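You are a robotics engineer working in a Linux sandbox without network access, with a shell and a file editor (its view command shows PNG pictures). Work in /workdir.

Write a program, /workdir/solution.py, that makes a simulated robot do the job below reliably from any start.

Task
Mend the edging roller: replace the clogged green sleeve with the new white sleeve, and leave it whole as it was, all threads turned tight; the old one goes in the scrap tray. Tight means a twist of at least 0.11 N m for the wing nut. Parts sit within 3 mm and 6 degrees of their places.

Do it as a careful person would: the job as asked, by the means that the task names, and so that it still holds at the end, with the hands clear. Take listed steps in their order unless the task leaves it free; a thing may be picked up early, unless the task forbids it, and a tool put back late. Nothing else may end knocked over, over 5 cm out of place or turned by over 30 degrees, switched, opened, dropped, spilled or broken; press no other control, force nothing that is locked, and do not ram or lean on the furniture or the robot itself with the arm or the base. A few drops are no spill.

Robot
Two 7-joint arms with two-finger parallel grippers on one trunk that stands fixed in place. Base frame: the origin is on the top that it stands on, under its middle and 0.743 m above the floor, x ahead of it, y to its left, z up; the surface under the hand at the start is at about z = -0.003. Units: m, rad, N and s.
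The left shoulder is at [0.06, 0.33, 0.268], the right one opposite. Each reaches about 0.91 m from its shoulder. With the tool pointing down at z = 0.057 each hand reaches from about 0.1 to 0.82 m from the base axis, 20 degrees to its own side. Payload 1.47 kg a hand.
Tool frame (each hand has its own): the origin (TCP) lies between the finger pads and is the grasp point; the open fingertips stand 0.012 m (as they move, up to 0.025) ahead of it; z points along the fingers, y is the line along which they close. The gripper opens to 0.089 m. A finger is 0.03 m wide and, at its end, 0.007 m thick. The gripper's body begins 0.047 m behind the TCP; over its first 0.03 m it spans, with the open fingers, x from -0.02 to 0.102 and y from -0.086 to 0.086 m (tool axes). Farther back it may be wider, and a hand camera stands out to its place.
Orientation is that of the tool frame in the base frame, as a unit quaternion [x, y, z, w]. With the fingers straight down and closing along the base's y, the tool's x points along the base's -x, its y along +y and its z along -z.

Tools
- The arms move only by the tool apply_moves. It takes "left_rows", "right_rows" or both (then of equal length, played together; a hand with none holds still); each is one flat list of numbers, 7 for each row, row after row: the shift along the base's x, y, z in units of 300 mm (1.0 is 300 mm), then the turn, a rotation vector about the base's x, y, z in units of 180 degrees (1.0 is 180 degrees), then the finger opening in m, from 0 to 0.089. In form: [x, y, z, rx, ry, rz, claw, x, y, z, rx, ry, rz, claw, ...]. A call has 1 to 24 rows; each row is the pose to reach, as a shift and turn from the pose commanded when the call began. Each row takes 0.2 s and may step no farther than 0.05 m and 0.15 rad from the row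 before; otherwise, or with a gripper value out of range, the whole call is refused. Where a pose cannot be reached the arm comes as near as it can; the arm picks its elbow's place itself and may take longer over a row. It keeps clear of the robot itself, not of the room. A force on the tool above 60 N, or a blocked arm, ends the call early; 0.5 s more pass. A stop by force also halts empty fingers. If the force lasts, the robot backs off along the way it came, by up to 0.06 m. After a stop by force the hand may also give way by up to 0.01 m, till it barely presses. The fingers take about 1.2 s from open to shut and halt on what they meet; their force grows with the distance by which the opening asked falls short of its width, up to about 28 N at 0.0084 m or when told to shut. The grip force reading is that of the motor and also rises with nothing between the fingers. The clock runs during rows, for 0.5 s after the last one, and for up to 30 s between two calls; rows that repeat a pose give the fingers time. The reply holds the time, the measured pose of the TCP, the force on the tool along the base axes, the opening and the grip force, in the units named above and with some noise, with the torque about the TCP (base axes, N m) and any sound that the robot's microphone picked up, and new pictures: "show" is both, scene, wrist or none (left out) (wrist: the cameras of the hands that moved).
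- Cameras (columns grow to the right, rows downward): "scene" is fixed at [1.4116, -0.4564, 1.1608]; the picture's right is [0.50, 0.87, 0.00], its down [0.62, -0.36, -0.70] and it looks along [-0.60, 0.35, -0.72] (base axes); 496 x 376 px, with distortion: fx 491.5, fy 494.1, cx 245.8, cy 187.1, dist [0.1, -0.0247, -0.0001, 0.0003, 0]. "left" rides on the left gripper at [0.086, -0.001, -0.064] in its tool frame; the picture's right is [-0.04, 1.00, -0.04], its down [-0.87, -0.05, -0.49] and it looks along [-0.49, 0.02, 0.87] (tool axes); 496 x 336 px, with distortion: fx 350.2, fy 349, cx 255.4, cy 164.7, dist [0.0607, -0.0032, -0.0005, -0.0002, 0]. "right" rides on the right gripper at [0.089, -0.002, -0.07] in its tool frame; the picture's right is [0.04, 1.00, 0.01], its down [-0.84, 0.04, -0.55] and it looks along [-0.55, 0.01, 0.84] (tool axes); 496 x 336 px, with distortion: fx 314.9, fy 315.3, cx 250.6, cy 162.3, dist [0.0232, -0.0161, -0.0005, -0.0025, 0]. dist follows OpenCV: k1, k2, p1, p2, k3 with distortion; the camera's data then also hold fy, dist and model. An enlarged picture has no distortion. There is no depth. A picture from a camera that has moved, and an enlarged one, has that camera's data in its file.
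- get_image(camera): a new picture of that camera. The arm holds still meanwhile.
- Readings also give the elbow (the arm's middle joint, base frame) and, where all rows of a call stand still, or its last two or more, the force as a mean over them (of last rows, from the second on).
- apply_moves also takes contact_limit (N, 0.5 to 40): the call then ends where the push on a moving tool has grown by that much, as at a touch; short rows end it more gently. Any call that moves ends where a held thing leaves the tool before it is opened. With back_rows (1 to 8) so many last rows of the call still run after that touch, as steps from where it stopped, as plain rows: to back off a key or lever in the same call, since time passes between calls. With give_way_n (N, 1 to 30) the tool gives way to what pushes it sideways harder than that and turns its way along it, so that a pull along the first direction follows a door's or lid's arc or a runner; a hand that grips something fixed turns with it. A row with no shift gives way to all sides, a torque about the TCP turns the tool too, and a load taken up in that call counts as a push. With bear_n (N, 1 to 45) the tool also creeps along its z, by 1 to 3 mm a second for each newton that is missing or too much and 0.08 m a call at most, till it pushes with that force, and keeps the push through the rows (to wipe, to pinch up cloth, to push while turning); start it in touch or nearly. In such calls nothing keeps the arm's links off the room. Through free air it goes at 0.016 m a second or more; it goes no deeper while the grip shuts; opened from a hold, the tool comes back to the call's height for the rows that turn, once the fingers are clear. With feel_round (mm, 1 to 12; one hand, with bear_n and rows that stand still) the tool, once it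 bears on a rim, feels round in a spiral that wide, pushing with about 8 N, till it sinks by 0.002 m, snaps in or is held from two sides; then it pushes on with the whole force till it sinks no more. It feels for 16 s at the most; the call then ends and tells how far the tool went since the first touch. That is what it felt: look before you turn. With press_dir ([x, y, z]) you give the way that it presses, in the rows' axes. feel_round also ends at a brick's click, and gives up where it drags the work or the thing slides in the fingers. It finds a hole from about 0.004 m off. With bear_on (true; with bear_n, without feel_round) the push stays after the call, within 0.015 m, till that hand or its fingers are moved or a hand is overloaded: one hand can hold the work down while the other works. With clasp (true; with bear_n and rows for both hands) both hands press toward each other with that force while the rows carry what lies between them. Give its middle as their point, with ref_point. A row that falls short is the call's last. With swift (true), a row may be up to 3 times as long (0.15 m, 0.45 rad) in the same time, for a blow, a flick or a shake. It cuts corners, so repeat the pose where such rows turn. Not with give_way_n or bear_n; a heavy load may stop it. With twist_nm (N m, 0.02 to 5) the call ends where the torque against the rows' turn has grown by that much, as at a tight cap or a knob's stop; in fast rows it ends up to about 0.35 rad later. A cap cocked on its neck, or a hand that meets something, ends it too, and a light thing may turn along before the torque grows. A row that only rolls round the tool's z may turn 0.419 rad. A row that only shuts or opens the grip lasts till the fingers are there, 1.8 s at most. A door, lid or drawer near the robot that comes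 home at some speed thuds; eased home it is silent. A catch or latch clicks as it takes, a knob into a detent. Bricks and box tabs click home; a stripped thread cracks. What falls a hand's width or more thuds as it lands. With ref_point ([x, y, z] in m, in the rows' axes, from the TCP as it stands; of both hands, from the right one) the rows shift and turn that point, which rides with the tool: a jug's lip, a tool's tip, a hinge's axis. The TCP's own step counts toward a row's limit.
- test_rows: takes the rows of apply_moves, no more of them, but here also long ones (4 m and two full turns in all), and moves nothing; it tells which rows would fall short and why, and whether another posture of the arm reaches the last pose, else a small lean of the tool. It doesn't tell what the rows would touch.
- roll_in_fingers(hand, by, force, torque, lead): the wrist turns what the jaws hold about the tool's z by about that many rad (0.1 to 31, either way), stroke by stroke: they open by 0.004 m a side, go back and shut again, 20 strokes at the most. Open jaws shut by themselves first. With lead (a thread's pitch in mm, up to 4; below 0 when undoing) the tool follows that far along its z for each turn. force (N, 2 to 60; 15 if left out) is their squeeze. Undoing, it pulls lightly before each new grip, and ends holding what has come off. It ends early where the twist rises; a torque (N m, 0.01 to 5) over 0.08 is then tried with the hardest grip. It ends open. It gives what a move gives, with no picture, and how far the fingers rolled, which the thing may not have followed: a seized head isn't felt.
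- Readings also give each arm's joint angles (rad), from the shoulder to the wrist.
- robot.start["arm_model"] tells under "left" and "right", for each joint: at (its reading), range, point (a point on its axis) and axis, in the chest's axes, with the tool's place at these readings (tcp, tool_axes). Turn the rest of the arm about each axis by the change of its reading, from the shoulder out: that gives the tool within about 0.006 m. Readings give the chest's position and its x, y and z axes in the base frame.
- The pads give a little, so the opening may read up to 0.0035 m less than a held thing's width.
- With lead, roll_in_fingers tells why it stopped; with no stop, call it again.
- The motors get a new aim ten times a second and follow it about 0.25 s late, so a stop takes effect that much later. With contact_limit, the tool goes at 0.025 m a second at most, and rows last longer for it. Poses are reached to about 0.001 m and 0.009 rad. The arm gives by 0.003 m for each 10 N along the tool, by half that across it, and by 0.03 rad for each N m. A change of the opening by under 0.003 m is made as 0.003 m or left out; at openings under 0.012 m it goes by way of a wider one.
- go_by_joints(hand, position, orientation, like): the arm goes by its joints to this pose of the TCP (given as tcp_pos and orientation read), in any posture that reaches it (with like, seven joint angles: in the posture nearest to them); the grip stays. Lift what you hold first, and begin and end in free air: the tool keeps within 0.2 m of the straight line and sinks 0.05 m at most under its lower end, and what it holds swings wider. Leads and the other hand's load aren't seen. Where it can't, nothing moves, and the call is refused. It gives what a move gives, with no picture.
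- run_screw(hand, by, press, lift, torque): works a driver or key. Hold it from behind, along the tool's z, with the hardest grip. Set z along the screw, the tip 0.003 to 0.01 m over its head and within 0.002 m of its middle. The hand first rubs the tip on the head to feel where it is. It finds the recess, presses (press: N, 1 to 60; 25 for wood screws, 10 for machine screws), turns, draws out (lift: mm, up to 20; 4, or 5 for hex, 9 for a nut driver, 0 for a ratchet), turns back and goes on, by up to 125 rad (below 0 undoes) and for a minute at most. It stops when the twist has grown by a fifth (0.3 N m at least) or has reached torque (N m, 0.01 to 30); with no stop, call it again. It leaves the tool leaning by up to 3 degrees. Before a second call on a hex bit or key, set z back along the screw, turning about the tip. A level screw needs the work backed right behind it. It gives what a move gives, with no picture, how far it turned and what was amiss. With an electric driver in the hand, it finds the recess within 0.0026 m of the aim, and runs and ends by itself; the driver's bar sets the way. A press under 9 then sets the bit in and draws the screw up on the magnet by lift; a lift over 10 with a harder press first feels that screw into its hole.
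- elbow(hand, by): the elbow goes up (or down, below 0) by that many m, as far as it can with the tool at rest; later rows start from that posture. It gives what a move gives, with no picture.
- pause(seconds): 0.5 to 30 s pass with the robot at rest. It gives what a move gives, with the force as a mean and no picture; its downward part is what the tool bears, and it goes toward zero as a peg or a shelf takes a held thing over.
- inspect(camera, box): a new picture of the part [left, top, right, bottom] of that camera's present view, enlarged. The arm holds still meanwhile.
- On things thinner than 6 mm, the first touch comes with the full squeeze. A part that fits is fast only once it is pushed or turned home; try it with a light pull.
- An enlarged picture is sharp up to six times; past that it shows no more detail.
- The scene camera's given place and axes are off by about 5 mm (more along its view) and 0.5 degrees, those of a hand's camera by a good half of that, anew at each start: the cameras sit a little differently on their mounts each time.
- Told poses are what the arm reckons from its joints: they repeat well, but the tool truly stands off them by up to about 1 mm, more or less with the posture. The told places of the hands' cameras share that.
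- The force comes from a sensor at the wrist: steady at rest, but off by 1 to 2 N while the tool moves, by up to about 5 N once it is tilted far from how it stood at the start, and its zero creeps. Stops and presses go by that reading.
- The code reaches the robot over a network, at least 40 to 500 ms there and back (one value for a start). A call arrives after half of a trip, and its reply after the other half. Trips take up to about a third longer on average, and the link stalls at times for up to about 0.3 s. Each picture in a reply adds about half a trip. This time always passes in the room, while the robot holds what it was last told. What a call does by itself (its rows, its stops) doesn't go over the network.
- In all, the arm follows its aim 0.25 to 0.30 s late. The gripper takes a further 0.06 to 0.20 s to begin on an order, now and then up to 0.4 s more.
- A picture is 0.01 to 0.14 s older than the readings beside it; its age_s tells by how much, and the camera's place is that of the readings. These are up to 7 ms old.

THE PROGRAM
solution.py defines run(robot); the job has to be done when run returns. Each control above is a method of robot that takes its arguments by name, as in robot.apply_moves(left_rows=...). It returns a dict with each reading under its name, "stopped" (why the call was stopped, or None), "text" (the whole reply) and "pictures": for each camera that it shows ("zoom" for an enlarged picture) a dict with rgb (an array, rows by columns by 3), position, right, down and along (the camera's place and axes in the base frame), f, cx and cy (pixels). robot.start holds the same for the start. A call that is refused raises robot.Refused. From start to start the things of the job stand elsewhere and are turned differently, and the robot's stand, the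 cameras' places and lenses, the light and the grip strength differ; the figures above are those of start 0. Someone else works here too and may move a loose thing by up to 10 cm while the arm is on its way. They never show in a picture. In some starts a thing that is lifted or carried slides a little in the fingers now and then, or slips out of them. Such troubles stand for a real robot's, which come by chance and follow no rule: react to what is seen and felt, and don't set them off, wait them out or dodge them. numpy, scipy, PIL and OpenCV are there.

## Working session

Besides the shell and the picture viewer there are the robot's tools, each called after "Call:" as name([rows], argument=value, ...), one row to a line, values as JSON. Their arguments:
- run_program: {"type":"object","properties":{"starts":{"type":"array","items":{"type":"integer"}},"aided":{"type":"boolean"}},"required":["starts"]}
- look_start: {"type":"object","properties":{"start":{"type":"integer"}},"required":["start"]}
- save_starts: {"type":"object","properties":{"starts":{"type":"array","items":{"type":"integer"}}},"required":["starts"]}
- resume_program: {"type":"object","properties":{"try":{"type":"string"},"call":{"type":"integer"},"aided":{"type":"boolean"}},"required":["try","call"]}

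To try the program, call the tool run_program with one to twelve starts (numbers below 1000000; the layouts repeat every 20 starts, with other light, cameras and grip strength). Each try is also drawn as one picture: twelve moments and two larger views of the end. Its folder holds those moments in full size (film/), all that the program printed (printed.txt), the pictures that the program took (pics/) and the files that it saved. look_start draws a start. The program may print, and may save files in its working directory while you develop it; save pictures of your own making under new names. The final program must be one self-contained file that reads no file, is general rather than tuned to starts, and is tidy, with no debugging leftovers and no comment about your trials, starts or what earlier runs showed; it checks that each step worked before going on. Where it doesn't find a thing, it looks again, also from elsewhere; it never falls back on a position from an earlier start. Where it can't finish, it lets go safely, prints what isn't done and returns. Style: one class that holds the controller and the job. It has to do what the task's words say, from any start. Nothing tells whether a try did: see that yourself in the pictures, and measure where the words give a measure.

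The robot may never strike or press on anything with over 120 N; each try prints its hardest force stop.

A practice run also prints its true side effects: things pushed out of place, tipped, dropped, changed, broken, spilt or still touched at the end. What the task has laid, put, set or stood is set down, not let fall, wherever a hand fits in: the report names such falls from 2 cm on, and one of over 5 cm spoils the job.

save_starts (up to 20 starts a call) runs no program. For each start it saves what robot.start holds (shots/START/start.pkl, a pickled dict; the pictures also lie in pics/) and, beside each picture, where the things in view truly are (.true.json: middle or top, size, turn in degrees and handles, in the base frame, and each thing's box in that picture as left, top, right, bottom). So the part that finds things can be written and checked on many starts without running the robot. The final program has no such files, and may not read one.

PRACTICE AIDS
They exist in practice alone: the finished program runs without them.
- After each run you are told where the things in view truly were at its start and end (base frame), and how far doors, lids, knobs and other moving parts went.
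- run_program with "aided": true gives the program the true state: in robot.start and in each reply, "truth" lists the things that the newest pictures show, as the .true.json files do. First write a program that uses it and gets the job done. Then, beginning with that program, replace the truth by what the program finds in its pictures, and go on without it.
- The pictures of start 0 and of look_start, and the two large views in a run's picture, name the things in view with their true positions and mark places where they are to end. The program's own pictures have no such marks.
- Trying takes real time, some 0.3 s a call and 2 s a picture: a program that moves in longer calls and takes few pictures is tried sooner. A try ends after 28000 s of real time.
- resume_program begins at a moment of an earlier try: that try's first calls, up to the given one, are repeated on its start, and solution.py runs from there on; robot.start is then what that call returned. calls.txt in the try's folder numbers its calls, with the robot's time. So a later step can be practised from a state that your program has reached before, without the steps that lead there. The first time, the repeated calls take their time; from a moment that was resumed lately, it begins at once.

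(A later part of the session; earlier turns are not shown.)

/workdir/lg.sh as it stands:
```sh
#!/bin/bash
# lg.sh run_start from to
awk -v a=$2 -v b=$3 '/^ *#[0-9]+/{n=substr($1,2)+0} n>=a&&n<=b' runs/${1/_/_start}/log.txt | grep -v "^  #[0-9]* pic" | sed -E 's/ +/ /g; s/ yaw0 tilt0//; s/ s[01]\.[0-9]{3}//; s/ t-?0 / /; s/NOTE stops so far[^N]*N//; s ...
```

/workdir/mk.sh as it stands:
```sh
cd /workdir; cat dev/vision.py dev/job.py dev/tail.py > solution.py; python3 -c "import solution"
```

```bash
cd /workdir; cat runs/022_start137/printed.txt; ./lg.sh 022_137 0 45
```

```text
> put_on (spacer)
> check_stack ()
 #1 548s L [421.9 45.4 249.6] az-128 F [ 0.1 -0.5 0.2] Tz 0.01 gap 70.6 
 TRUE nut [379. -58. 5.] yaw 88.0 tilt 0
 TRUE spacer [348. 35. 5.] yaw -42.0 tilt 0
 TRUE guard [423. 45. 156.] yaw -48.0 tilt 0
 TRUE new sleeve [423. 45. 44.] yaw -35.0 tilt 0
 TRUE old sleeve [735. 41. 9.] yaw -13.0 tilt 0
 TRUE tray [751. 62. 5.] yaw 3.0 tilt 0
 TRUE frame [526. 50. 5.] yaw 3.0 tilt 0
 #3 552s L [422.6 45.2 249.6] az52 F [ 0. -0.3 0.2] Tz 0.01 gap 70.6 
 refine guard at[422.7 45.6 5.4] q0.75 0.58
> slip_on (spacer)
> bring (spacer)
> pick_up (spacer)
> take_loose (spacer (0 -0.2618))
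> find (spacer)
 #5 555s L [347.5 34.8 249.9] az-136 F [-0.1 -0.3 0.2] Tz 0.01 gap 88.9 
 = sight (spacer [348. 35. 10.]x46 0.012 1 left) -> at[347.6 36.3 5.4] q0.73 sc0.55 0.54
 = best_grasp (spacer at[347.6 36.3 5.4] q0.73 sc0.55 (0 -0.2618)) -> (-3.146 -0.2618 0.04244) 
 #7 557s L [341.5 36.2 249.5] az180 F [ 0. -0.3 0.2] Tz 0.01 gap 42.9 
 #8 560s L [340.4 36.3 84.2] az180 t-15 F [ 0.1 -0.5 0.2] Tz 0.02 gap 42.9 
 = sight (spacer [347.6 36.3 10. ]x1 0.012 0.7) -> at[347.9 35.8 5.4] yaw1 tilt0 q0.75 sc0.64 0.65
 #10 561s L [341.3 35.3 65.4] az180 t-15 F [ 0.1 -0.4 0.4] Tz 0.02 gap 42.9 
 #11 563s L [342. 35.5 35. ] az180 t-15 F [ 0. -0.4 0.3] Tz 0.02 gap 42.9 
 = sight (spacer [347.9 35.8 10. ]x1 0.04 0.7) -> at[348. 36.2 5.4] yaw1 tilt0 q0.89 sc0.65 0.65
 #13 565s L [341.8 35.6 35.1] az180 t-15 F [-0.1 -0.6 0.2] Tz 0.03 gap 17.9 
> park (left)
 = free_spot (left spacer) -> ([318.1 -60. 5.4] -3.155) 
 #14 568s L [318.3 -60.2 250.3] az179 t-15 F [ 0. -0.4 -0.1] Tz 0.01 gap 17.9 
 TRUE spacer [324. -61. 220.] yaw -41.0 tilt 0
> set_down (left [318.1 -60. 5.4])
 #15 571s L [311.6 -60.8 74.7] az179 t-15 F [ 0.1 -0.4 0. ] Tz 0.02 gap 17.9 
 TRUE spacer [318. -62. 45.] yaw -41.0 tilt 0
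 #16 574s L [312.1 -60.2 49.5] az179 t-15 F [ 0. -0.3 0. ] Tz 0.02 gap 17.9 
 TRUE spacer [318. -61. 19.] yaw -41.0 tilt 0
 #17 577s L [311.8 -60.3 35.1] az179 t-15 F [ 0.2 -0.5 0.6] Tz 0.02 gap 17.9 STOP
 TRUE spacer [318. -61. 5.] yaw -41.0 tilt 0
 #18 578s L [311.7 -60.3 35. ] az179 t-15 F [ 0.2 -0.3 0.1] Tz 0.02 gap 37.8 
 #19 579s L [311.2 -59.6 74.8] az179 t-15 F [ 0.1 -0.4 -0.1] Tz 0.02 gap 37.8 
> take_loose (spacer (0))
> find (spacer)
 #20 582s L [318.1 -60.3 249.4] az-147 F [-0.2 -0.3 0. ] Tz 0.01 gap 88.9 
 = sight (spacer [318.1 -60. 10. ]x46 0.012 1 left) -> at[317.9 -59.6 5.4] yaw1 tilt0 q0.71 sc0.55 0.57
 = best_grasp (spacer at[317.9 -59.6 5.4] yaw1 tilt0 q0.71 sc0.55 (0)) -> (-2.794 0 0.04244) 
 #22 584s L [318.2 -60.2 249.7] az-160 F [ 0. -0.2 -0.1] Tz 0.01 gap 42.5 
 #23 587s L [317.5 -60.1 81.7] az-160 F [ 0.1 -1. 0.4] Tz 0.01 gap 42.5 
 = sight (spacer [317.9 -59.6 10. ]x1 0.012 0.7) -> at[317.7 -60.2 5.4] yaw1 tilt0 q0.78 sc0.65 0.64
 #25 588s L [317. -60.7 62. ] az-160 F [ 0. -0.3 0.1] Tz 0.01 gap 42.5 
 #26 590s L [317.5 -60.3 31.5] az-160 F [ 0. -0.3 -0.1] Tz 0.01 gap 42.5 
 = sight (spacer [317.7 -60.2 10. ]x1 0.04 0.7) -> at[317.5 -60.4 5.4] yaw-0 tilt0 q0.91 sc0.70 0.6
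 #28 592s L [317.5 -60.4 31.7] az-160 F [ 0. -0.5 0.1] Tz 0.02 gap 18.3 
 #29 595s L [422.7 45.6 250.4] az-160 F [-0.2 -0.4 -0.2] Tz 0.01 gap 18.3 
 TRUE spacer [423. 45. 224.] yaw -41.0 tilt 0
 #30 596s L [422.6 45.3 231.5] az-160 F [-0.5 -0.2 -0.2] Tz 0.02 gap 18.3 
 TRUE spacer [423. 44. 205.] yaw -41.0 tilt 0
 #31 600s L [422.8 45. 194.3] az-160 F [-0.1 -0.3 0.6] Tz 0.01 gap 18.3 STOP
 TRUE spacer [423. 44. 168.] yaw -42.0 tilt 0
 #32 602s L [422.6 45.5 195.4] az-160 F [ 0.1 -0.4 0. ] Tz 0.01 gap 38.2 
 #33 603s L [422.5 45.2 220.5] az-160 F [ 0. -0.4 0. ] Tz 0.01 gap 38.2 
> put_on (nut)
> check_stack ()
 #34 606s L [423.2 45.6 249.6] az-128 F [ 0.1 -0.4 -0.1] Tz 0.0 gap 70.6 
 #36 608s L [422.7 45.8 249.6] az52 F [-0.1 -0.3 0.1] Tz 0.01 gap 70.6 
 refine spacer at[422.8 45.8 5.5] q0.75 0.59
> start_nut ()
 #38 611s L [422.7 45.7 249.7] az52 F [ 0. -0.3 0.1] Tz 0.01 gap 0.0 
 #39 613s L [422.6 45.8 231.9] az52 F [ 0.1 -0.4 0. ] Tz 0.01 gap 0.0 
 #40 616s L [422.7 45.4 213.7] az52 F [ 0. -0.2 0.6] Tz 0.01 gap 0.0 STOP
 #41 617s L [422.3 45.8 225.1] az52 F [ 0.2 -0.3 -0.1] Tz 0.01 gap 0.0 
 = touch_down (0.1898) -> 0.1894 
> bring (nut 0.7318)
> pick_up (nut)
> take_loose (nut (0 -0.2618))
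> find (nut)
 #42 621s L [378.8 -58.4 249.4] az-141 F [ 0.2 -0.3 0.1] Tz 0.01 gap 88.9 
 = sight (nut [379. -58. 11.2]x180 0.012 1 left) -> at[378.4 -56.6 5.4] yaw89 tilt0 q0.66 sc0.41 0.38
 = best_grasp (nut at[378.4 -56.6 5.4] yaw89 tilt0 q0.66 sc0.41 (0 -0.2618)) -> (-1.597 0 0.02718) 
 #44 624s L [378. -56.9 249.7] az-91 F [ 0.1 -0.4 0. ] Tz 0.02 gap 27.7 
 #45 626s L [378.1 -57.1 93.3] az-91 F [ 0.2 -0.5 0.3] Tz 0.01 gap 27.7 
```

```bash
cd /workdir; ./mk.sh
```

```text
(no output)
```

Call:
run_program(starts=[160,161,162,163,164,165,166,167,168,169,170,171], aided=true)

```text
start 160: the program ran to its end; ended at 495 s after 210 calls; force stops 0; side effects: none; picture: runs/023_start160/film.png
truly, at the start (base frame, m): new white sleeve middle [0.406, 0.105, 0.056], turned 150.0 degrees; black end plug middle [0.438, -0.009, 0.148], turned -4.0 degrees; yellow edge guard middle [0.438, -0.009, 0.166], turned -4.0 degrees; brass spacer middle [0.438, -0.009, 0.178], turned -4.0 degrees; wing nut middle [0.438, -0.009, 0.196], turned 153.0 degrees; clogged green sleeve middle [0.438, -0.009, 0.097], turned -4.0 degrees; roller scrap top [0.781, -0.034, 0.007], turned -4.0 degrees
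truly, at the end (base frame, m): new white sleeve middle [0.406, 0.105, 0.056], turned 150.0 degrees; grey inner hub middle [0.432, -0.038, 0.049], turned 2.0 degrees; black end plug middle [0.295, 0.101, 0.015], turned 104.0 degrees; yellow edge guard middle [0.261, -0.098, 0.009], turned -55.0 degrees; brass spacer middle [0.321, -0.101, 0.007], turned 128.0 degrees; wing nut middle [0.367, -0.117, 0.014], turned 45.0 degrees; clogged green sleeve middle [0.166, 0.106, 0.056], turned -35.0 degrees; roller scrap top [0.777, -0.034, 0.007], turned -4.0 degrees
#179 the old sleeve met the tray's rim
#185 the old sleeve met the tray's rim
#191 the old sleeve met the tray's rim
#197 the old sleeve met the tray's rim
Stopped, as the old sleeve met the tray's rim. Not done: scrap the old sleeve, fit the new sleeve, fit the plug, fit the guard, fit the spacer, fit the nut, tighten and check the nut.
calls 210 pics 42 real 1123 cpu 17

start 161: the program ran to its end; ended at 838 s after 485 calls; force stops 0; side effects: none; picture: runs/023_start161/film.png
truly, at the start (base frame, m): new white sleeve middle [0.388, 0.12, 0.05], turned 138.0 degrees; grey inner hub middle [0.527, -0.012, 0.043], turned -5.0 degrees; black end plug middle [0.527, -0.012, 0.134], turned -5.0 degrees; yellow edge guard middle [0.527, -0.012, 0.152], turned -5.0 degrees; brass spacer middle [0.527, -0.012, 0.162], turned -5.0 degrees; wing nut middle [0.527, -0.012, 0.177], turned -5.0 degrees; clogged green sleeve middle [0.527, -0.012, 0.088], turned -5.0 degrees; roller scrap top [0.856, -0.042, 0.005], turned -5.0 degrees; repair board middle [0.558, -0.015, -0.002], turned -5.0 degrees
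truly, at the end (base frame, m): new white sleeve middle [0.527, -0.012, 0.087], turned 138.0 degrees; grey inner hub middle [0.527, -0.012, 0.043], turned -6.0 degrees; black end plug middle [0.527, -0.012, 0.134], turned -93.0 degrees; yellow edge guard middle [0.527, -0.012, 0.151], turned -51.0 degrees; brass spacer middle [0.527, -0.012, 0.162], turned 116.0 degrees; wing nut middle [0.527, -0.012, 0.177], turned 96.0 degrees; clogged green sleeve middle [0.846, -0.055, 0.054], turned -20.0 degrees; roller scrap top [0.856, -0.042, 0.005], turned -5.0 degrees
calls 485 pics 140 real 2335 cpu 54

start 162: the program ran to its end; ended at 857 s after 467 calls; force stops 0; side effects: none; picture: runs/023_start162/film.png
truly, at the start (base frame, m): new white sleeve middle [0.273, 0.141, 0.055], turned 131.0 degrees; yellow edge guard middle [0.381, 0.025, 0.157], turned 5.0 degrees; brass spacer middle [0.381, 0.025, 0.168], turned 5.0 degrees; wing nut middle [0.381, 0.025, 0.183], turned 5.0 degrees; clogged green sleeve middle [0.381, 0.025, 0.093], turned 5.0 degrees; roller scrap top [0.706, 0.056, 0.01], turned 5.0 degrees; clamped roller frame middle [0.48, 0.035, 0.095], turned 5.0 degrees; repair board middle [0.415, 0.029, 0.003], turned 5.0 degrees
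truly, at the end (base frame, m): new white sleeve middle [0.382, 0.025, 0.093], turned 131.0 degrees; yellow edge guard middle [0.382, 0.025, 0.157], turned -1.0 degrees; brass spacer middle [0.382, 0.025, 0.168], turned -28.0 degrees; wing nut middle [0.381, 0.025, 0.183], turned 143.0 degrees; clogged green sleeve middle [0.694, 0.034, 0.059], turned -10.0 degrees; roller scrap top [0.706, 0.056, 0.01], turned 5.0 degrees; clamped roller frame middle [0.48, 0.035, 0.095], turned 6.0 degrees; repair board middle [0.415, 0.028, 0.003], turned 5.0 degrees
calls 467 pics 125 real 2497 cpu 42

start 163: the program ran to its end; ended at 794 s after 374 calls; force stops 0; side effects: none; picture: runs/023_start163/film.png
truly, at the start (base frame, m): new white sleeve middle [0.294, 0.042, 0.044], turned -135.0 degrees; black end plug middle [0.428, 0.029, 0.124], turned 3.0 degrees; yellow edge guard middle [0.428, 0.029, 0.141], turned 3.0 degrees; brass spacer middle [0.428, 0.029, 0.151], turned 3.0 degrees; wing nut middle [0.428, 0.029, 0.165], turned 3.0 degrees; clogged green sleeve middle [0.428, 0.029, 0.079], turned 3.0 degrees; roller scrap top [0.749, 0.044, 0.001], turned 3.0 degrees; repair board middle [0.457, 0.03, -0.006], turned 3.0 degrees; clamped roller frame middle [0.522, 0.033, 0.081], turned 3.0 degrees
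truly, at the end (base frame, m): new white sleeve middle [0.428, 0.031, 0.079], turned -137.0 degrees; yellow edge guard middle [0.428, 0.031, 0.141], turned 170.0 degrees; brass spacer middle [0.428, 0.031, 0.15], turned -30.0 degrees; wing nut middle [0.428, 0.031, 0.165], turned 86.0 degrees; clogged green sleeve middle [0.736, 0.027, 0.048], turned -17.0 degrees; roller scrap top [0.749, 0.044, 0.001], turned 3.0 degrees; repair board middle [0.457, 0.03, -0.006], turned 3.0 degrees; clamped roller frame middle [0.522, 0.034, 0.081], turned 2.0 degrees
calls 374 pics 72 real 2360 cpu 25

start 164: the program ran to its end; ended at 975 s after 517 calls; force stops 0; side effects: none; picture: runs/023_start164/film.png
truly, at the start (base frame, m): new white sleeve middle [0.38, 0.166, 0.052], turned -70.0 degrees; grey inner hub middle [0.45, 0.044, 0.045], turned 1.0 degrees; black end plug middle [0.45, 0.044, 0.131], turned 1.0 degrees; yellow edge guard middle [0.45, 0.044, 0.147], turned 1.0 degrees; brass spacer middle [0.45, 0.044, 0.157], turned 1.0 degrees; wing nut middle [0.45, 0.044, 0.173], turned 50.0 degrees; clogged green sleeve middle [0.45, 0.044, 0.087], turned 1.0 degrees; roller scrap top [0.767, 0.05, 0.009], turned 1.0 degrees; clamped roller frame middle [0.543, 0.045, 0.089], turned 1.0 degrees; repair board middle [0.478, 0.044, 0.002], turned 1.0 degrees
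truly, at the end (base frame, m): new white sleeve middle [0.449, 0.043, 0.087], turned -70.0 degrees; grey inner hub middle [0.449, 0.043, 0.045], turned 2.0 degrees; black end plug middle [0.449, 0.043, 0.131], turned -90.0 degrees; yellow edge guard middle [0.449, 0.044, 0.147], turned -48.0 degrees; brass spacer middle [0.449, 0.044, 0.157], turned 137.0 degrees; wing nut middle [0.449, 0.044, 0.172], turned 6.0 degrees; clogged green sleeve middle [0.758, 0.031, 0.056], turned -15.0 degrees; roller scrap top [0.767, 0.05, 0.009], turned 1.0 degrees; repair board middle [0.478, 0.044, 0.002], turned 1.0 degrees; clamped roller frame middle [0.542, 0.045, 0.089], turned 1.0 degrees
calls 517 pics 173 real 2603 cpu 106

start 165: the program ran to its end; ended at 1966 s after 901 calls; force stops 0; side effects: none; picture: runs/023_start165/film.png
truly, at the start (base frame, m): new white sleeve middle [0.252, 0.027, 0.051], turned -175.0 degrees; black end plug middle [0.413, -0.002, 0.132], turned 2.0 degrees; yellow edge guard middle [0.413, -0.002, 0.149], turned 2.0 degrees; brass spacer middle [0.413, -0.002, 0.159], turned 2.0 degrees; wing nut middle [0.413, -0.002, 0.175], turned 180.0 degrees; clogged green sleeve middle [0.413, -0.002, 0.087], turned 2.0 degrees; roller scrap top [0.743, 0.009, 0.008], turned 2.0 degrees; clamped roller frame middle [0.507, 0.001, 0.089], turned 2.0 degrees; repair board middle [0.439, -0.001, 0.001], turned 2.0 degrees
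truly, at the end (base frame, m): new white sleeve middle [0.412, -0.003, 0.087], turned -175.0 degrees; black end plug middle [0.412, -0.003, 0.132], turned -89.0 degrees; yellow edge guard middle [0.412, -0.003, 0.149], turned -46.0 degrees; brass spacer middle [0.412, -0.002, 0.159], turned 135.0 degrees; wing nut middle [0.367, -0.126, 0.011], turned -30.0 degrees; clogged green sleeve middle [0.737, -0.006, 0.056], turned -14.0 degrees; roller scrap top [0.743, 0.008, 0.008], turned 2.0 degrees
#351 the nut slipped out of the fingers
#490 the nut is nowhere to be seen
#626 the nut is nowhere to be seen
#761 the nut is nowhere to be seen
#897 the nut is nowhere to be seen
Stopped, as the nut is nowhere to be seen. Not done: fit the nut, tighten and check the nut.
calls 901 pics 582 real 4445 cpu 1211

start 166: the program ran to its end; ended at 991 s after 430 calls; force stops 1, the hardest at 60 N; side effects: none; picture: runs/023_start166/film.png
truly, at the start (base frame, m): new white sleeve middle [0.352, 0.025, 0.055], turned -31.0 degrees; yellow edge guard middle [0.488, -0.016, 0.159], turned -2.0 degrees; brass spacer middle [0.488, -0.016, 0.17], turned -2.0 degrees; wing nut middle [0.488, -0.016, 0.188], turned 51.0 degrees; clogged green sleeve middle [0.488, -0.016, 0.093], turned -2.0 degrees; roller scrap top [0.826, -0.025, 0.008], turned -2.0 degrees
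truly, at the end (base frame, m): new white sleeve middle [0.488, -0.015, 0.093], turned -28.0 degrees; yellow edge guard middle [0.488, -0.015, 0.159], turned -49.0 degrees; brass spacer middle [0.489, -0.015, 0.17], turned 129.0 degrees; wing nut middle [0.488, -0.015, 0.186], turned 61.0 degrees; clogged green sleeve middle [0.816, -0.044, 0.059], turned -15.0 degrees; roller scrap top [0.826, -0.025, 0.008], turned -2.0 degrees
#117 the left hand was stopped on its way
#210 the new sleeve has been moved
calls 430 pics 85 real 2670 cpu 27

start 167: the program ran to its end; ended at 774 s after 412 calls; force stops 0; side effects: none; picture: runs/023_start167/film.png
truly, at the start (base frame, m): new white sleeve middle [0.329, 0.144, 0.044], turned 171.0 degrees; yellow edge guard middle [0.48, 0.028, 0.142], turned 4.0 degrees; brass spacer middle [0.48, 0.028, 0.152], turned 4.0 degrees; wing nut middle [0.48, 0.028, 0.168], turned -18.0 degrees; clogged green sleeve middle [0.48, 0.028, 0.08], turned 4.0 degrees; roller scrap top [0.811, 0.049, 0.0], turned 4.0 degrees; repair board middle [0.507, 0.029, -0.007], turned 4.0 degrees
truly, at the end (base frame, m): new white sleeve middle [0.48, 0.027, 0.08], turned 172.0 degrees; yellow edge guard middle [0.48, 0.027, 0.142], turned -44.0 degrees; brass spacer middle [0.48, 0.027, 0.152], turned 141.0 degrees; wing nut middle [0.48, 0.027, 0.167], turned 25.0 degrees; clogged green sleeve middle [0.802, 0.032, 0.048], turned -11.0 degrees; roller scrap top [0.811, 0.049, 0.0], turned 4.0 degrees
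calls 412 pics 104 real 2057 cpu 55

start 168: the program ran to its end; ended at 820 s after 360 calls; force stops 0; side effects: none; picture: runs/023_start168/film.png
truly, at the start (base frame, m): new white sleeve middle [0.357, 0.114, 0.055], turned -15.0 degrees; black end plug middle [0.429, 0.018, 0.144], turned 2.0 degrees; yellow edge guard middle [0.429, 0.018, 0.163], turned 2.0 degrees; brass spacer middle [0.429, 0.018, 0.174], turned 2.0 degrees; wing nut middle [0.429, 0.018, 0.191], turned 22.0 degrees; clogged green sleeve middle [0.429, 0.018, 0.094], turned 2.0 degrees; roller scrap top [0.763, 0.031, 0.006], turned 2.0 degrees; repair board middle [0.467, 0.02, -0.001], turned 2.0 degrees; clamped roller frame middle [0.533, 0.022, 0.097], turned 2.0 degrees
truly, at the end (base frame, m): new white sleeve middle [0.429, 0.018, 0.094], turned -14.0 degrees; black end plug middle [0.429, 0.018, 0.144], turned 107.0 degrees; yellow edge guard middle [0.429, 0.018, 0.163], turned -17.0 degrees; brass spacer middle [0.429, 0.017, 0.174], turned -33.0 degrees; wing nut middle [0.429, 0.018, 0.19], turned 60.0 degrees; clogged green sleeve middle [0.754, 0.011, 0.058], turned -14.0 degrees; roller scrap top [0.763, 0.031, 0.006], turned 2.0 degrees; repair board middle [0.467, 0.019, -0.001], turned 2.0 degrees
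calls 360 pics 64 real 2665 cpu 22

start 169: the program ran to its end; ended at 779 s after 400 calls; force stops 0; side effects: none; picture: runs/023_start169/film.png
truly, at the start (base frame, m): new white sleeve middle [0.441, 0.084, 0.055], turned -31.0 degrees; black end plug middle [0.508, -0.041, 0.143], turned -4.0 degrees; yellow edge guard middle [0.508, -0.041, 0.161], turned -4.0 degrees; brass spacer middle [0.508, -0.041, 0.171], turned -4.0 degrees; wing nut middle [0.508, -0.041, 0.188], turned -50.0 degrees; clogged green sleeve middle [0.508, -0.041, 0.094], turned -4.0 degrees; roller scrap top [0.842, -0.062, 0.008], turned -4.0 degrees; repair board middle [0.543, -0.043, 0.001], turned -4.0 degrees; clamped roller frame middle [0.61, -0.047, 0.096], turned -4.0 degrees
truly, at the end (base frame, m): new white sleeve middle [0.507, -0.041, 0.094], turned -32.0 degrees; black end plug middle [0.507, -0.041, 0.143], turned 104.0 degrees; yellow edge guard middle [0.507, -0.041, 0.16], turned -46.0 degrees; brass spacer middle [0.508, -0.041, 0.171], turned -47.0 degrees; wing nut middle [0.508, -0.041, 0.188], turned 147.0 degrees; clogged green sleeve middle [0.827, -0.083, 0.059], turned -18.0 degrees; roller scrap top [0.842, -0.062, 0.008], turned -4.0 degrees
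calls 400 pics 71 real 2261 cpu 23

start 170: the program ran to its end; ended at 854 s after 399 calls; force stops 0; side effects: none; picture: runs/023_start170/film.png
truly, at the start (base frame, m): new white sleeve middle [0.292, 0.072, 0.049], turned -44.0 degrees; black end plug middle [0.4, 0.025, 0.136], turned 5.0 degrees; yellow edge guard middle [0.4, 0.025, 0.154], turned 5.0 degrees; brass spacer middle [0.4, 0.025, 0.165], turned 5.0 degrees; wing nut middle [0.4, 0.025, 0.183], turned 169.0 degrees; clogged green sleeve middle [0.4, 0.025, 0.088], turned 5.0 degrees; roller scrap top [0.733, 0.052, 0.002], turned 5.0 degrees; repair board middle [0.435, 0.028, -0.005], turned 5.0 degrees; clamped roller frame middle [0.502, 0.033, 0.09], turned 5.0 degrees
truly, at the end (base frame, m): new white sleeve middle [0.4, 0.026, 0.088], turned -45.0 degrees; black end plug middle [0.4, 0.026, 0.136], turned 76.0 degrees; yellow edge guard middle [0.4, 0.026, 0.154], turned -48.0 degrees; brass spacer middle [0.4, 0.026, 0.165], turned -38.0 degrees; wing nut middle [0.4, 0.026, 0.181], turned 75.0 degrees; clogged green sleeve middle [0.725, 0.03, 0.053], turned -12.0 degrees; roller scrap top [0.734, 0.052, 0.002], turned 5.0 degrees; clamped roller frame middle [0.502, 0.034, 0.09], turned 4.0 degrees; repair board middle [0.435, 0.028, -0.005], turned 5.0 degrees
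calls 399 pics 68 real 2796 cpu 22

start 171: the program ran to its end; ended at 810 s after 405 calls; force stops 0; side effects: none; picture: runs/023_start171/film.png
truly, at the start (base frame, m): new white sleeve middle [0.351, 0.087, 0.051], turned 164.0 degrees; yellow edge guard middle [0.426, -0.016, 0.156], turned -7.0 degrees; brass spacer middle [0.426, -0.016, 0.166], turned -7.0 degrees; wing nut middle [0.426, -0.016, 0.182], turned -7.0 degrees; clogged green sleeve middle [0.426, -0.016, 0.089], turned -7.0 degrees; roller scrap top [0.762, -0.055, 0.004], turned -7.0 degrees; repair board middle [0.459, -0.02, -0.003], turned -7.0 degrees; clamped roller frame middle [0.527, -0.028, 0.092], turned -7.0 degrees
truly, at the end (base frame, m): new white sleeve middle [0.425, -0.017, 0.089], turned 164.0 degrees; yellow edge guard middle [0.426, -0.017, 0.156], turned -56.0 degrees; brass spacer middle [0.425, -0.017, 0.166], turned 123.0 degrees; wing nut middle [0.425, -0.017, 0.182], turned 155.0 degrees; clogged green sleeve middle [0.75, -0.067, 0.055], turned -26.0 degrees; roller scrap top [0.762, -0.055, 0.004], turned -7.0 degrees
calls 405 pics 68 real 2263 cpu 21
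```

```bash
cd /workdir; ./lg.sh 023_160 135 186 230
```

```text
 = sight (guard [261.5 -97. 9.4]x1 0.012 1 left) -> at[261.6 -97.1 3. ] yaw-0 tilt0 q0.84 sc0.66 0.64
> grip_on_axle (plug)
> check_stack ()
 #136 298s L [438.1 -8.8 255.4] az-132 F [-0.3 -0.2 0.5] Tz 0.0 gap 69.9 
 #138 302s L [438. -8.9 255.5] az48 F [-0.2 -0.1 0.5] Tz -0.01 gap 69.9 
 refine plug at[438. -9.1 3.1] q0.84 0.62
 #140 304s L [438.1 -8.9 255.5] az48 F [-0.3 -0.1 0.4] Tz 0.0 gap 69.9 
> steady_sleeve ()
 #141 306s L [437.7 -9.6 255.5] az103 F [-0.2 -0.1 0.5] Tz 0.0 gap 69.9 
 #142 310s R [468.5 -91.4 163.2] az-70 t-55 F [ 0.3 -0.8 -0.1] Tz -0.05 gap 78.1 J [ 0.2 0.3 -0. 2.1 1. 1.3 0.8]
 #143 315s R [440.8 -16.4 122.7] az-70 t-55 F [ 0.2 -1.1 -0.2] Tz -0.07 gap 78.1 J [0.3 0.3 0.1 2.2 1.1 1.1 0.8]
 #144 317s R [440.8 -16.6 122.9] az-70 t-55 F [ 0.3 -1. 0.1] Tz -0.06 gap 57.7 J [0.3 0.3 0.1 2.2 1.1 1.1 0.8]
 #145 322s L [438.2 -8.8 173.7] az103 F [-0.3 0. 0.6] Tz 0.01 gap 69.9 
 #146 324s L [438.1 -8.8 174. ] az103 F [-0.3 0. 0.8] Tz 0.0 gap 46.6 
 #147 328s L [438.3 -8.8 190.9] az103 F [-0.5 0. 0.3] Tz 0.0 gap 46.6 
 TRUE plug [438. -9. 152.] yaw -4.0 tilt 0
> lift_clear (left)
 #148 332s L [438.3 -8.7 252.5] az103 F [-0.2 -0.3 0.2] Tz 0.0 gap 46.6 
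 TRUE plug [438. -9. 214.] yaw -4.0 tilt 0
 #149 333s R [440.8 -16.5 122.8] az-70 t-55 F [ 0.4 -0.8 -0.2] Tz -0.05 gap 77.3 J [0.3 0.3 0.1 2.2 1.1 1.1 0.8]
 #150 335s R [463. -78.9 169.1] az-70 t-55 F [ 0.1 -0.9 0. ] Tz -0.09 gap 77.3 J [ 0.2 0.2 -0. 2.1 1. 1.3 0.8]
 #151 340s R [ 340.9 -519.4 350. ] az-70 F [ 0.5 -0.2 0.5] Tz -0.01 gap 77.3 J [-0.2 -0.5 -0.3 2.1 -0.1 1.5 0.8]
 #152 342s R [ 340.4 -520.2 349.6] az-34 F [ 0.2 -0.2 0.1] Tz -0.01 gap 77.3 J [-0. -0.5 -0.4 2.1 -0.2 1.5 0.2]
> park (left)
 = free_spot (left plug) -> ([295.4 101.1 3. ] -2.579) 
 #153 347s L [295.3 100.9 258. ] az-148 F [-0.5 -0.2 0.3] Tz 0.01 gap 46.6 
 TRUE plug [295. 101. 220.] yaw 104.0 tilt 0
> swing (left [295.4 101.1 307.9] -2.579 0 (2 -0.948 -0.885 2.374 -0.682 1.51))
 #154 348s L [294.6 101. 308.3] az-148 F [-0.6 0. 0.1] Tz 0.01 gap 46.6 J [ 2. -0.9 -0.8 2.2 -0.6 1.6 -1.2]
 TRUE plug [295. 101. 270.] yaw 104.0 tilt 0
> swing (left [295.4 101.1 307.9] -2.579 0 None)
 #155 351s L [295.5 101.1 307.7] az-148 F [-0.3 -0.3 0.5] Tz 0.0 gap 46.6 J [ 0.8 -0.5 -0. 2.3 -0. 1.4 -1.8]
 #156 352s L [295.6 100.8 258. ] az-148 F [-0.4 -0.1 0.4] Tz 0.01 gap 46.6 
 TRUE plug [296. 101. 219.] yaw 104.0 tilt 0
> set_down (left [295.4 101.1 3. ])
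 #157 355s L [295.4 100.9 81.3] az-148 F [-0.4 0. 0.6] Tz 0.01 gap 46.6 
 TRUE plug [295. 101. 42.] yaw 104.0 tilt 0
 #158 358s L [295.3 101.4 55.2] az-148 F [-0.4 0. 0.5] Tz 0.01 gap 46.6 
 TRUE plug [295. 101. 17.] yaw 104.0 tilt 0
 #159 361s L [295.2 101.3 41.4] az-148 F [-0.6 0.1 1.5] Tz 0.01 gap 46.6 STOP
 TRUE plug [295. 101. 3.] yaw 104.0 tilt 0
 #160 363s L [295.2 101.3 41.3] az-148 F [-0.5 -0.1 0.7] Tz 0.01 gap 65.9 
 #161 364s L [295.6 100.9 81.7] az-148 F [-0.3 -0.1 0.6] Tz 0.01 gap 65.9 
> scrap_sleeve ()
> grip_old_sleeve ()
> check_stack ()
 #162 368s L [438.2 -9.5 256.1] az-132 F [-0.3 0. 0.8] Tz 0.01 gap 69.9 
 #164 371s L [438.1 -9.2 255.7] az48 F [-0.6 0. 0.6] Tz 0.0 gap 69.9 
 refine old sleeve at[438.2 -8.9 3.1] q0.84 0.59
 #166 376s L [349.5 270.2 349.1] az-12 F [-0.5 0. 0.6] Tz -0.01 gap 69.9 
> swing (left [350. 270. 399.7] -0.204 0 (1.021 -0.761 -0.524 2.224 -0.351 1.604))
 #167 377s L [350.1 269.8 400.1] az-11 F [-0.5 0. 0.5] Tz 0.0 gap 69.9 J [ 1. -0.7 -0.5 2.1 -0.3 1.7 0.4]
> swing (left [350. 270. 399.7] -0.204 0 None)
 #168 379s L [349.9 270.1 399.6] az-12 F [-0.6 -0.1 0.5] Tz 0.02 gap 69.9 J [ 0.2 -0.6 0. 2.1 0. 1.6 -0. ]
 #169 381s L [350.1 269.9 349.2] az-12 F [-0.5 -0.3 0.5] Tz 0.01 gap 69.9 
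> swing (right [389.4 -50.3 350. ] 0.7039 0)
 #170 384s R [390. -51.8 349.8] az40 F [ 0.2 -0.3 -0.1] Tz -0.02 gap 77.3 J [ 0.7 -0.2 0. 1.9 -0. 1.4 0. ]
 #171 387s R [389.2 -50. 161.6] az40 t45 F [ 0.2 -1. 0.1] Tz 0.05 gap 79.9 J [ 0.7 -0.2 -0. 2.9 0. -0.4 -0. ]
 #172 391s R [435. -11.3 136.9] az40 t45 F [-0.1 -0.6 -0.4] Tz -0.01 gap 79.9 J [ 0.7 0.1 -0. 2.7 0. -0.4 -0. ]
 #173 393s R [434.9 -11.5 137. ] az40 t45 F [-0.3 -0.6 -0.1] Tz 0.0 gap 57.3 J [ 0.7 0.1 -0. 2.7 0. -0.4 -0. ]
> lift_clear (right)
 #174 398s R [435.5 -11.5 224. ] az40 t45 F [ 0. -1.1 -1.6] Tz 0.02 gap 57.3 J [ 0.7 -0.2 0. 2.7 0.1 -0.1 -0. ]
 TRUE old sleeve [438. -10. 103.] yaw -6.0 tilt 0
 #175 402s R [435.4 -11.7 307. ] az40 t45 F [-0.2 -0.8 -1.6] Tz 0.0 gap 57.3 J [ 0.7 -0.4 0. 2.6 0. 0.2 -0. ]
 TRUE old sleeve [438. -10. 186.] yaw -6.0 tilt 0
> stand_in_tray ()
> locate_tray ()
 #176 404s R [ 593.2 -106.1 310.6] az23 t45 F [ 0.4 -0.4 -1.4] Tz 0.02 gap 57.3 J [ 0.5 -0.1 -0.1 2.3 -0. 0.2 0. ]
 TRUE nut [ 367. -117. 3.] yaw 45.0 tilt 0
 TRUE old sleeve [ 577. -107. 180.] yaw -31.0 tilt 22
 TRUE frame [539. -33. 3.] yaw 3.0 tilt 0
 tray (0.9354 [776.8 -40.6 3. ])
 #178 408s R [766.8 -55.5 155.8] az22 t45 F [-0.5 -0.3 -0.9] Tz -0.02 gap 57.3 J [ 0.4 0.7 0. 1.6 0.1 0. -0.1]
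 TRUE old sleeve [751. -56. 26.] yaw -32.0 tilt 22
 #179 410s R [766.9 -56. 144.6] az22 t45 F [ 0.7 -1. -0.7] Tz 0.05 gap 57.3 STOP J [ 0.4 0.7 0. 1.6 0.1 0. -0.1]
 TRUE old sleeve [751. -57. 14.] yaw -32.0 tilt 23
FAIL #179 stand_in_tray the old sleeve met the tray's rim
> free_left_hand ()
> scrap_sleeve ()
> lift_clear (right)
 #180 415s R [767. -55.8 228.7] az22 t45 F [ 0.2 -0.7 -1.7] Tz 0.03 gap 57.3 J [ 0.4 0.6 -0. 1.6 0.1 0.2 -0.1]
 TRUE old sleeve [751. -57. 98.] yaw -32.0 tilt 23
 #181 419s R [767.2 -55.5 306.9] az22 t45 F [ 0.1 -0.8 -1.6] Tz 0.03 gap 57.3 J [ 0.4 0.5 -0. 1.5 0.1 0.4 -0.1]
 TRUE old sleeve [751. -56. 176.] yaw -32.0 tilt 23
> stand_in_tray ()
> locate_tray ()
 #182 421s R [ 600.1 -111.9 310.6] az22 t45 F [ 0.3 -0.6 -1.5] Tz 0.03 gap 57.3 J [ 0.4 -0.1 -0. 2.3 0. 0.2 -0. ]
 TRUE old sleeve [ 584. -113. 180.] yaw -32.0 tilt 22
 tray (0.9632 [776.8 -40.6 3. ])
 #184 425s R [766. -55.7 155.4] az22 t45 F [ 0.1 -1.2 -1.7] Tz 0.07 gap 57.3 J [ 0.4 0.7 0. 1.6 0.1 0. -0.1]
 TRUE old sleeve [750. -57. 25.] yaw -32.0 tilt 22
 #185 427s R [767. -55.6 144.1] az22 t45 F [ 0.6 -1.1 0. ] Tz 0.07 gap 57.3 STOP J [ 0.4 0.7 0. 1.6 0.1 -0. -0.1]
 TRUE old sleeve [751. -56. 14.] yaw -32.0 tilt 23
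 TRUE tray [779. -34. 3.] yaw -4.0 tilt 0
FAIL #185 stand_in_tray the old sleeve met the tray's rim
> free_left_hand ()
> scrap_sleeve ()
> lift_clear (right)
 #186 431s R [766.6 -55.2 227.7] az22 t45 F [ 0.1 -0.7 -1.9] Tz 0.03 gap 57.3 J [ 0.4 0.6 -0. 1.6 0.1 0.2 -0.1]
 TRUE old sleeve [750. -56. 98.] yaw -32.0 tilt 23
```

```bash
cd /workdir; ./lg.sh 023_165 340 400 200; ./lg.sh 023_166 108 122 260
```

```text
 = sight (nut [ 386. -106.1 16.1]x45) -> at[ 385.9 -105.9 10.7] yaw106 tilt0 q0.60 sc0.39 0.37
 #341 602s L [ 385.6 -106.2 234.3] az37 F [ 0.2 0. -0.8] Tz 0.0 gap 88.9 
 = sight (nut [ 388.2 -104.2 13. ]x45) -> at[ 388.1 -104.4 7.6] yaw106 tilt0 q0.76 sc0.51 0.45
 = examine (nut at[ 387.8 -105. 4.5] yaw106 tilt0 q0.70 sc0.47) -> at[ 387.3 -104.9 4.3] yaw106 tilt0 q0.65 s0.944 
> is_other_sleeve (nut at[ 387.3 -104.9 4.3] yaw106 tilt0 q0.65)
 = best_grasp (nut at[ 387.3 -104.9 4.5] yaw106 tilt0 q0.65 (0 -0.2618)) -> (-1.287 0 0.02692) 
 #344 605s L [ 387.1 -105. 235.3] az-74 F [ 0.2 0.4 -0.4] Tz 0.0 gap 27.3 
 #345 607s L [ 387.8 -105. 91.3] az-74 F [ 0.1 -0.1 -0.2] Tz 0.0 gap 27.3 
 = sight (nut [ 387.3 -104.9 9.9]x1 0.012 0.7) -> at[ 387.3 -105.2 4.5] yaw106 tilt0 q0.76 sc0.53 0.54
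 #347 608s L [ 387.9 -105.5 71.9] az-74 F [-0.2 0.4 -0.1] Tz 0.0 gap 27.3 
 #348 610s L [ 387.4 -105.7 41.1] az-74 F [ 0.2 -0.1 -0.4] Tz 0.01 gap 27.3 
 = sight (nut [ 387.3 -105.2 9.9]x1 0.04 0.7) -> at[ 387.2 -105.5 4.5] yaw105 tilt0 q0.75 sc0.41 0.43
 #350 612s L [ 387.2 -105.7 40.8] az-74 F [ 0.2 0. -0.3] Tz 0.01 gap 2.9 
 #351 613s L [ 387. -105.4 168.6] az-74 F [ 0. 0.1 -0.2] Tz 0.0 gap 0.0 STOP NOTE : the held thing left the tool
 TRUE nut [ 367. -126. -1.] yaw -30.0 tilt 90
> mark_lost (nut [ 387. -105.4 168.6 -1284.2 0. 0. ])
FAIL #351 bring the nut slipped out of the fingers
> free_left_hand ()
 #352 614s L [ 387.1 -105.7 168.6] az-74 F [-0.1 0.3 -0.5] Tz 0.0 gap 20.0 
 #353 616s L [ 386.9 -105.1 248.2] az-74 F [ 0.1 0.2 -0.1] Tz -0.01 gap 20.0 
 #354 620s L [350.4 270.1 349.1] az-12 F [ 0.3 0.1 -0.4] Tz 0.0 gap 20.0 
> find_lost ()
> find_on_axle (nut)
 #355 622s L [412.2 -3.1 234.5] az-12 F [0.1 0.2 0. ] Tz 0.0 gap 88.9 
 = sight (nut [412.1 -3. 169.3]x180 0.016 0.8) -> None 0.15
> search (nut [ 387. -105.4 4.5])
 #357 627s L [387.3 -49.7 334.3] az176 F [ 0.4 0. -0.7] Tz 0.0 gap 88.9 
 = sight (nut [ 387. -105.4 9.9]x180 0.04 0.7 left) -> None 0.22
 = sight (nut [387. -25.4 9.9]x180 0.04 0.7 left) -> None 0.18
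 = sight (nut [ 387. -185.4 9.9]x180 0.04 0.7 left) -> None 0.11
 = sight (nut [ 467. -105.4 9.9]x180 0.04 0.7 left) -> None 0.2
 = sight (nut [467. -25.4 9.9]x180 0.04 0.7 left) -> None 0.13
 = sight (nut [ 467. -185.4 9.9]x180 0.04 0.7 left) -> None 0.08
 #364 644s L [387.4 -49.7 334. ] az-94 F [ 0.2 0.2 -0.4] Tz 0.0 gap 88.9 
 = sight (nut [387. -25.4 9.9]x180 0.04 0.7 left) -> None 0.17
 = sight (nut [307. -25.4 9.9]x180 0.04 0.7 left) -> None 0.09
 = sight (nut [467. -25.4 9.9]x180 0.04 0.7 left) -> None 0.16
 #368 655s L [387.2 -49.6 334.3] az-4 F [-0.1 0.4 -0.1] Tz 0.0 gap 88.9 
 = sight (nut [ 387. -105.4 9.9]x180 0.04 0.7 left) -> at[ 372.6 -117. 14.7] yaw-28 tilt120 q0.41 sc0.16 0.18
 = sight (nut [ 370.4 -121.2 12. ]x90) -> None 0.19
 = sight (nut [387. -25.4 9.9]x180 0.04 0.7 left) -> None 0.14
 = sight (nut [ 307. -105.4 9.9]x180 0.04 0.7 left) -> None 0.14
 = sight (nut [307. -25.4 9.9]x180 0.04 0.7 left) -> None 0.1
 = sight (nut [ 307. -185.4 9.9]x180 0.04 0.7 left) -> None 0.18
 #375 672s L [387.2 -49.6 334.1] az86 F [ 0.2 0.6 -0.5] Tz 0.0 gap 88.9 
 = sight (nut [ 387. -105.4 9.9]x180 0.04 0.7 left) -> None 0.19
 = sight (nut [387. -25.4 9.9]x180 0.04 0.7 left) -> at[408.1 -31.7 14.7] yaw101 tilt120 q0.37 sc0.18 0.21
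 = sight (nut [412.7 -30.8 12. ]x90) -> None 0.2
 = sight (nut [ 387. -185.4 9.9]x180 0.04 0.7 left) -> None 0.13
 = sight (nut [ 307. -105.4 9.9]x180 0.04 0.7 left) -> None 0.11
 = sight (nut [ 467. -105.4 9.9]x180 0.04 0.7 left) -> None 0.13
 = sight (nut [307. -25.4 9.9]x180 0.04 0.7 left) -> None 0.09
 = sight (nut [467. -25.4 9.9]x180 0.04 0.7 left) -> None 0.16
 = sight (nut [ 307. -185.4 9.9]x180 0.04 0.7 left) -> None 0.14
 = sight (nut [ 467. -185.4 9.9]x180 0.04 0.7 left) -> None 0.12
 #386 702s L [387. -50.2 334.4] az176 F [ 0.2 -0.1 -0.5] Tz 0.0 gap 88.9 
 = sight (nut [ 387. -105.4 9.9]x180 0.04 0.7 left) -> None 0.22
 = sight (nut [387. -25.4 9.9]x180 0.04 0.7 left) -> None 0.16
 = sight (nut [ 387. -185.4 9.9]x180 0.04 0.7 left) -> None 0.11
 = sight (nut [ 467. -105.4 9.9]x180 0.04 0.7 left) -> at[511.3 -74.7 14.7] yaw-86 tilt120 q0.45 sc0.18 0.21
 = sight (nut [506.6 -75. 12. ]x90) -> None 0.17
 = sight (nut [467. -25.4 9.9]x180 0.04 0.7 left) -> None 0.13
 = sight (nut [ 467. -185.4 9.9]x180 0.04 0.7 left) -> None 0.09
 = sight (nut [387. 54.6 9.9]x180 0.04 0.7 left) -> None 0.12
 = sight (nut [ 547. -105.4 9.9]x180 0.04 0.7 left) -> at[523.7 -72.5 14.7] yaw-87 tilt120 q0.38 sc0.20 0.23
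 = sight (nut [519.1 -72.8 12. ]x90) -> None 0.16
 = sight (nut [ 467. -265.4 9.9]x180 0.04 0.7 left) -> None 0.08
 = sight (nut [467. 54.6 9.9]x180 0.04 0.7 left) -> None 0.17
 = sight (nut [ 547. -185.4 9.9]x180 0.04 0.7 left) -> None 0.12
 = sight (nut [547. -25.4 9.9]x180 0.04 0.7 left) -> None 0.19
 = sight (nut [ 436. -113.7 10.6]x180 0.012 1 left) -> at[ 436.1 -113.8 4.8] yaw88 tilt0 q0.70 sc0.47 0.47
> find (spacer)
 #109 256s L [ 385.6 -112.5 246.2] az-144 F [ 0.4 -0.2 0. ] Tz 0.0 gap 88.7 
 = sight (spacer [ 385.6 -112.2 9.3]x46 0.012 1 left) -> at[ 386. -111.9 4.8] q0.77 sc0.55 0.51
> grip_on_axle (guard)
> check_stack ()
 #111 260s L [488.5 -14.4 246.7] az-129 F [ 0.5 0.1 -0.3] Tz 0.01 gap 69.6 
 #113 263s L [488.1 -14.3 246.5] az51 F [ 0.3 0.1 -0.2] Tz 0.01 gap 69.6 
 refine guard at[488.2 -14.7 4.7] q0.81 0.62
 #115 267s L [488. -14.4 246.5] az51 F [ 0.2 0.1 -0.2] Tz 0.02 gap 43.5 
 #116 270s L [488.3 -14.5 181.8] az51 F [ 0.5 0. -0.1] Tz 0.01 gap 43.5 
 #117 272s L [489.3 -15.2 183.8] az51 F [-1.4 0.8 0.4] Tz 0.0 gap 23.2 STOP  : the force on the tool passed its limit at 60 N (the readings are from after the stop)
 TRUE guard [489. -16. 155.] yaw -3.0 tilt 0
FAIL #117 grip_on_axle the left hand was stopped on its way
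> free_left_hand ()
 #118 274s L [489.3 -15.1 183.6] az51 F [0.1 0.1 0. ] Tz 0.01 gap 43.2 
 TRUE guard [489. -16. 153.] yaw -1.0 tilt 0
 #119 276s L [489. -14.6 263.7] az51 F [ 0.4 -0.1 -0.5] Tz 0.01 gap 43.2 
 #120 280s L [349.8 270.2 349.6] az-12 F [ 0.2 -0.1 0. ] Tz 0.01 gap 43.2 
> swing (left [350. 270. 400.] -0.204 0 (1.079 -0.784 -0.552 2.22 -0.379 1.618))
 #121 281s L [350.3 270.4 400. ] az-12 F [0.3 0.2 0.1] Tz 0.0 gap 43.2 J [ 1. -0.7 -0.5 2.1 -0.3 1.7 0.4]
> swing (left [350. 270. 400.] -0.204 0 None)
 #122 284s L [349.5 270.1 399.6] az-12 F [0.1 0.3 0. ] Tz 0.01 gap 43.2 J [ 0.2 -0.6 0. 2.1 0. 1.7 -0. ]
```

```bash
cd /workdir; cat dev/show.py; python3 dev/show.py 3 023_165:349,358,369,376,387,398; ./lg.sh 023_165 320 340 200
```

```text
import sys; sys.path.insert(0,'dev')
from data import *
# usage: show.py cols run:n,n,n run:n ...
ims=[]
for a in sys.argv[2:]:
    run,ns=a.split(':'); recs={r['n']:r for r in load('runs/'+run.replace('_','_start'))}
    for n in ns.split(','):
        for m in ([k for k in recs if int(n.split('-')[0])<=k<=int(n.split('-')[-1])]):
            im=recs[m]['pic']['rgb']; cv2.putText(im,f'{run} #{m}',(4,14),0,0.5,(0,255,0),1); ims.append(im)
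sheet(ims,int(sys.argv[1]))
 #320 571s L [412.7 0.6 175.7] az-162 F [-0.8 0.2 2.8] Tz -0.01 gap 37.2 
 #321 572s L [413.1 1.7 199.3] az-162 F [ 0.2 0.2 -0.3] Tz 0.0 gap 36.7 
> put_on (nut)
> check_stack ()
 #322 574s L [415.9 1. 229.1] az-132 F [ 0. -0.2 -0.2] Tz 0.0 gap 69.5 
 #324 576s L [414.8 -3.5 233.2] az47 F [ 0.4 0.2 -0.3] Tz 0.0 gap 69.5 
 refine spacer at[412.1 -3. 4.7] q0.73 0.59
> start_nut ()
 #326 578s L [411.9 -2.9 233.7] az46 F [ 0.3 0.2 -0.3] Tz 0.01 gap 0.0 
 #327 580s L [412.2 -3. 215.7] az46 F [ 0.1 0.3 -0.3] Tz 0.0 gap 0.0 
 #328 583s L [412.5 -2.7 198.3] az46 F [0.1 0.2 0.1] Tz 0.01 gap 0.0 STOP
 #329 584s L [412.1 -2.3 210.6] az46 F [ 0.3 0. -0.5] Tz -0.01 gap 0.0 
 = touch_down (0.1743) -> 0.174 
> bring (nut 0.6387)
> pick_up (nut)
> take_loose (nut (0 -0.2618))
> find (nut)
 #330 587s L [ 386.7 -104.3 234.4] az-143 F [0.4 0.1 0.1] Tz 0.0 gap 88.9 
> swing (left [ 386.9 -104.7 284.3] -2.497 0 (0.457 0.276 0.531 1.717 -0.148 1.189))
 #331 588s L [ 387. -104.5 284.8] az-143 F [-0.3 0.1 0. ] Tz -0.01 gap 88.9 J [ 0.6 0.2 0.4 1.6 -0.1 1.3 -1.5]
> swing (left [ 386.9 -104.7 284.3] -2.497 0 None)
 #332 589s L [ 386.9 -105. 284.9] az-143 F [ 0.3 -0.1 -0.1] Tz -0.01 gap 88.9 J [ 0.9 0.2 0. 1.6 -0. 1.3 -1.6]
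 #333 590s L [ 386.8 -105. 234.5] az-143 F [ 0.1 -0.1 -0.1] Tz 0.0 gap 88.9 
 = sight (nut [ 386.9 -104.7 9.9]x180 0.012 1 left) -> at[ 385.9 -105.3 23.9] yaw120 tilt180 q0.24 sc0.34 0.39
> search (nut [ 386.9 -104.7 4.5])
 #335 594s L [387.1 -49.9 334.6] az176 F [ 0.3 0.4 -0.3] Tz 0.0 gap 88.9 
 = sight (nut [ 386.9 -104.7 9.9]x180 0.04 0.7 left) -> at[ 387.6 -105.1 4.5] yaw106 tilt0 q0.79 sc0.44 0.35
 = sight (nut [ 387.6 -105.1 9.9]x45) -> at[ 387.8 -105. 4.5] yaw106 tilt0 q0.70 sc0.47 0.33
> is_other_sleeve (nut at[ 387.8 -105. 4.5] yaw106 tilt0 q0.70 sc0.47)
 #338 599s L [ 388. -105. 234.5] az-143 F [0. 0.2 0.1] Tz -0.01 gap 88.9 
 = sight (nut [ 386. -106.1 16.1]x45) -> at[ 385.9 -105.9 10.7] yaw106 tilt0 q0.60 sc0.39 0.37
```

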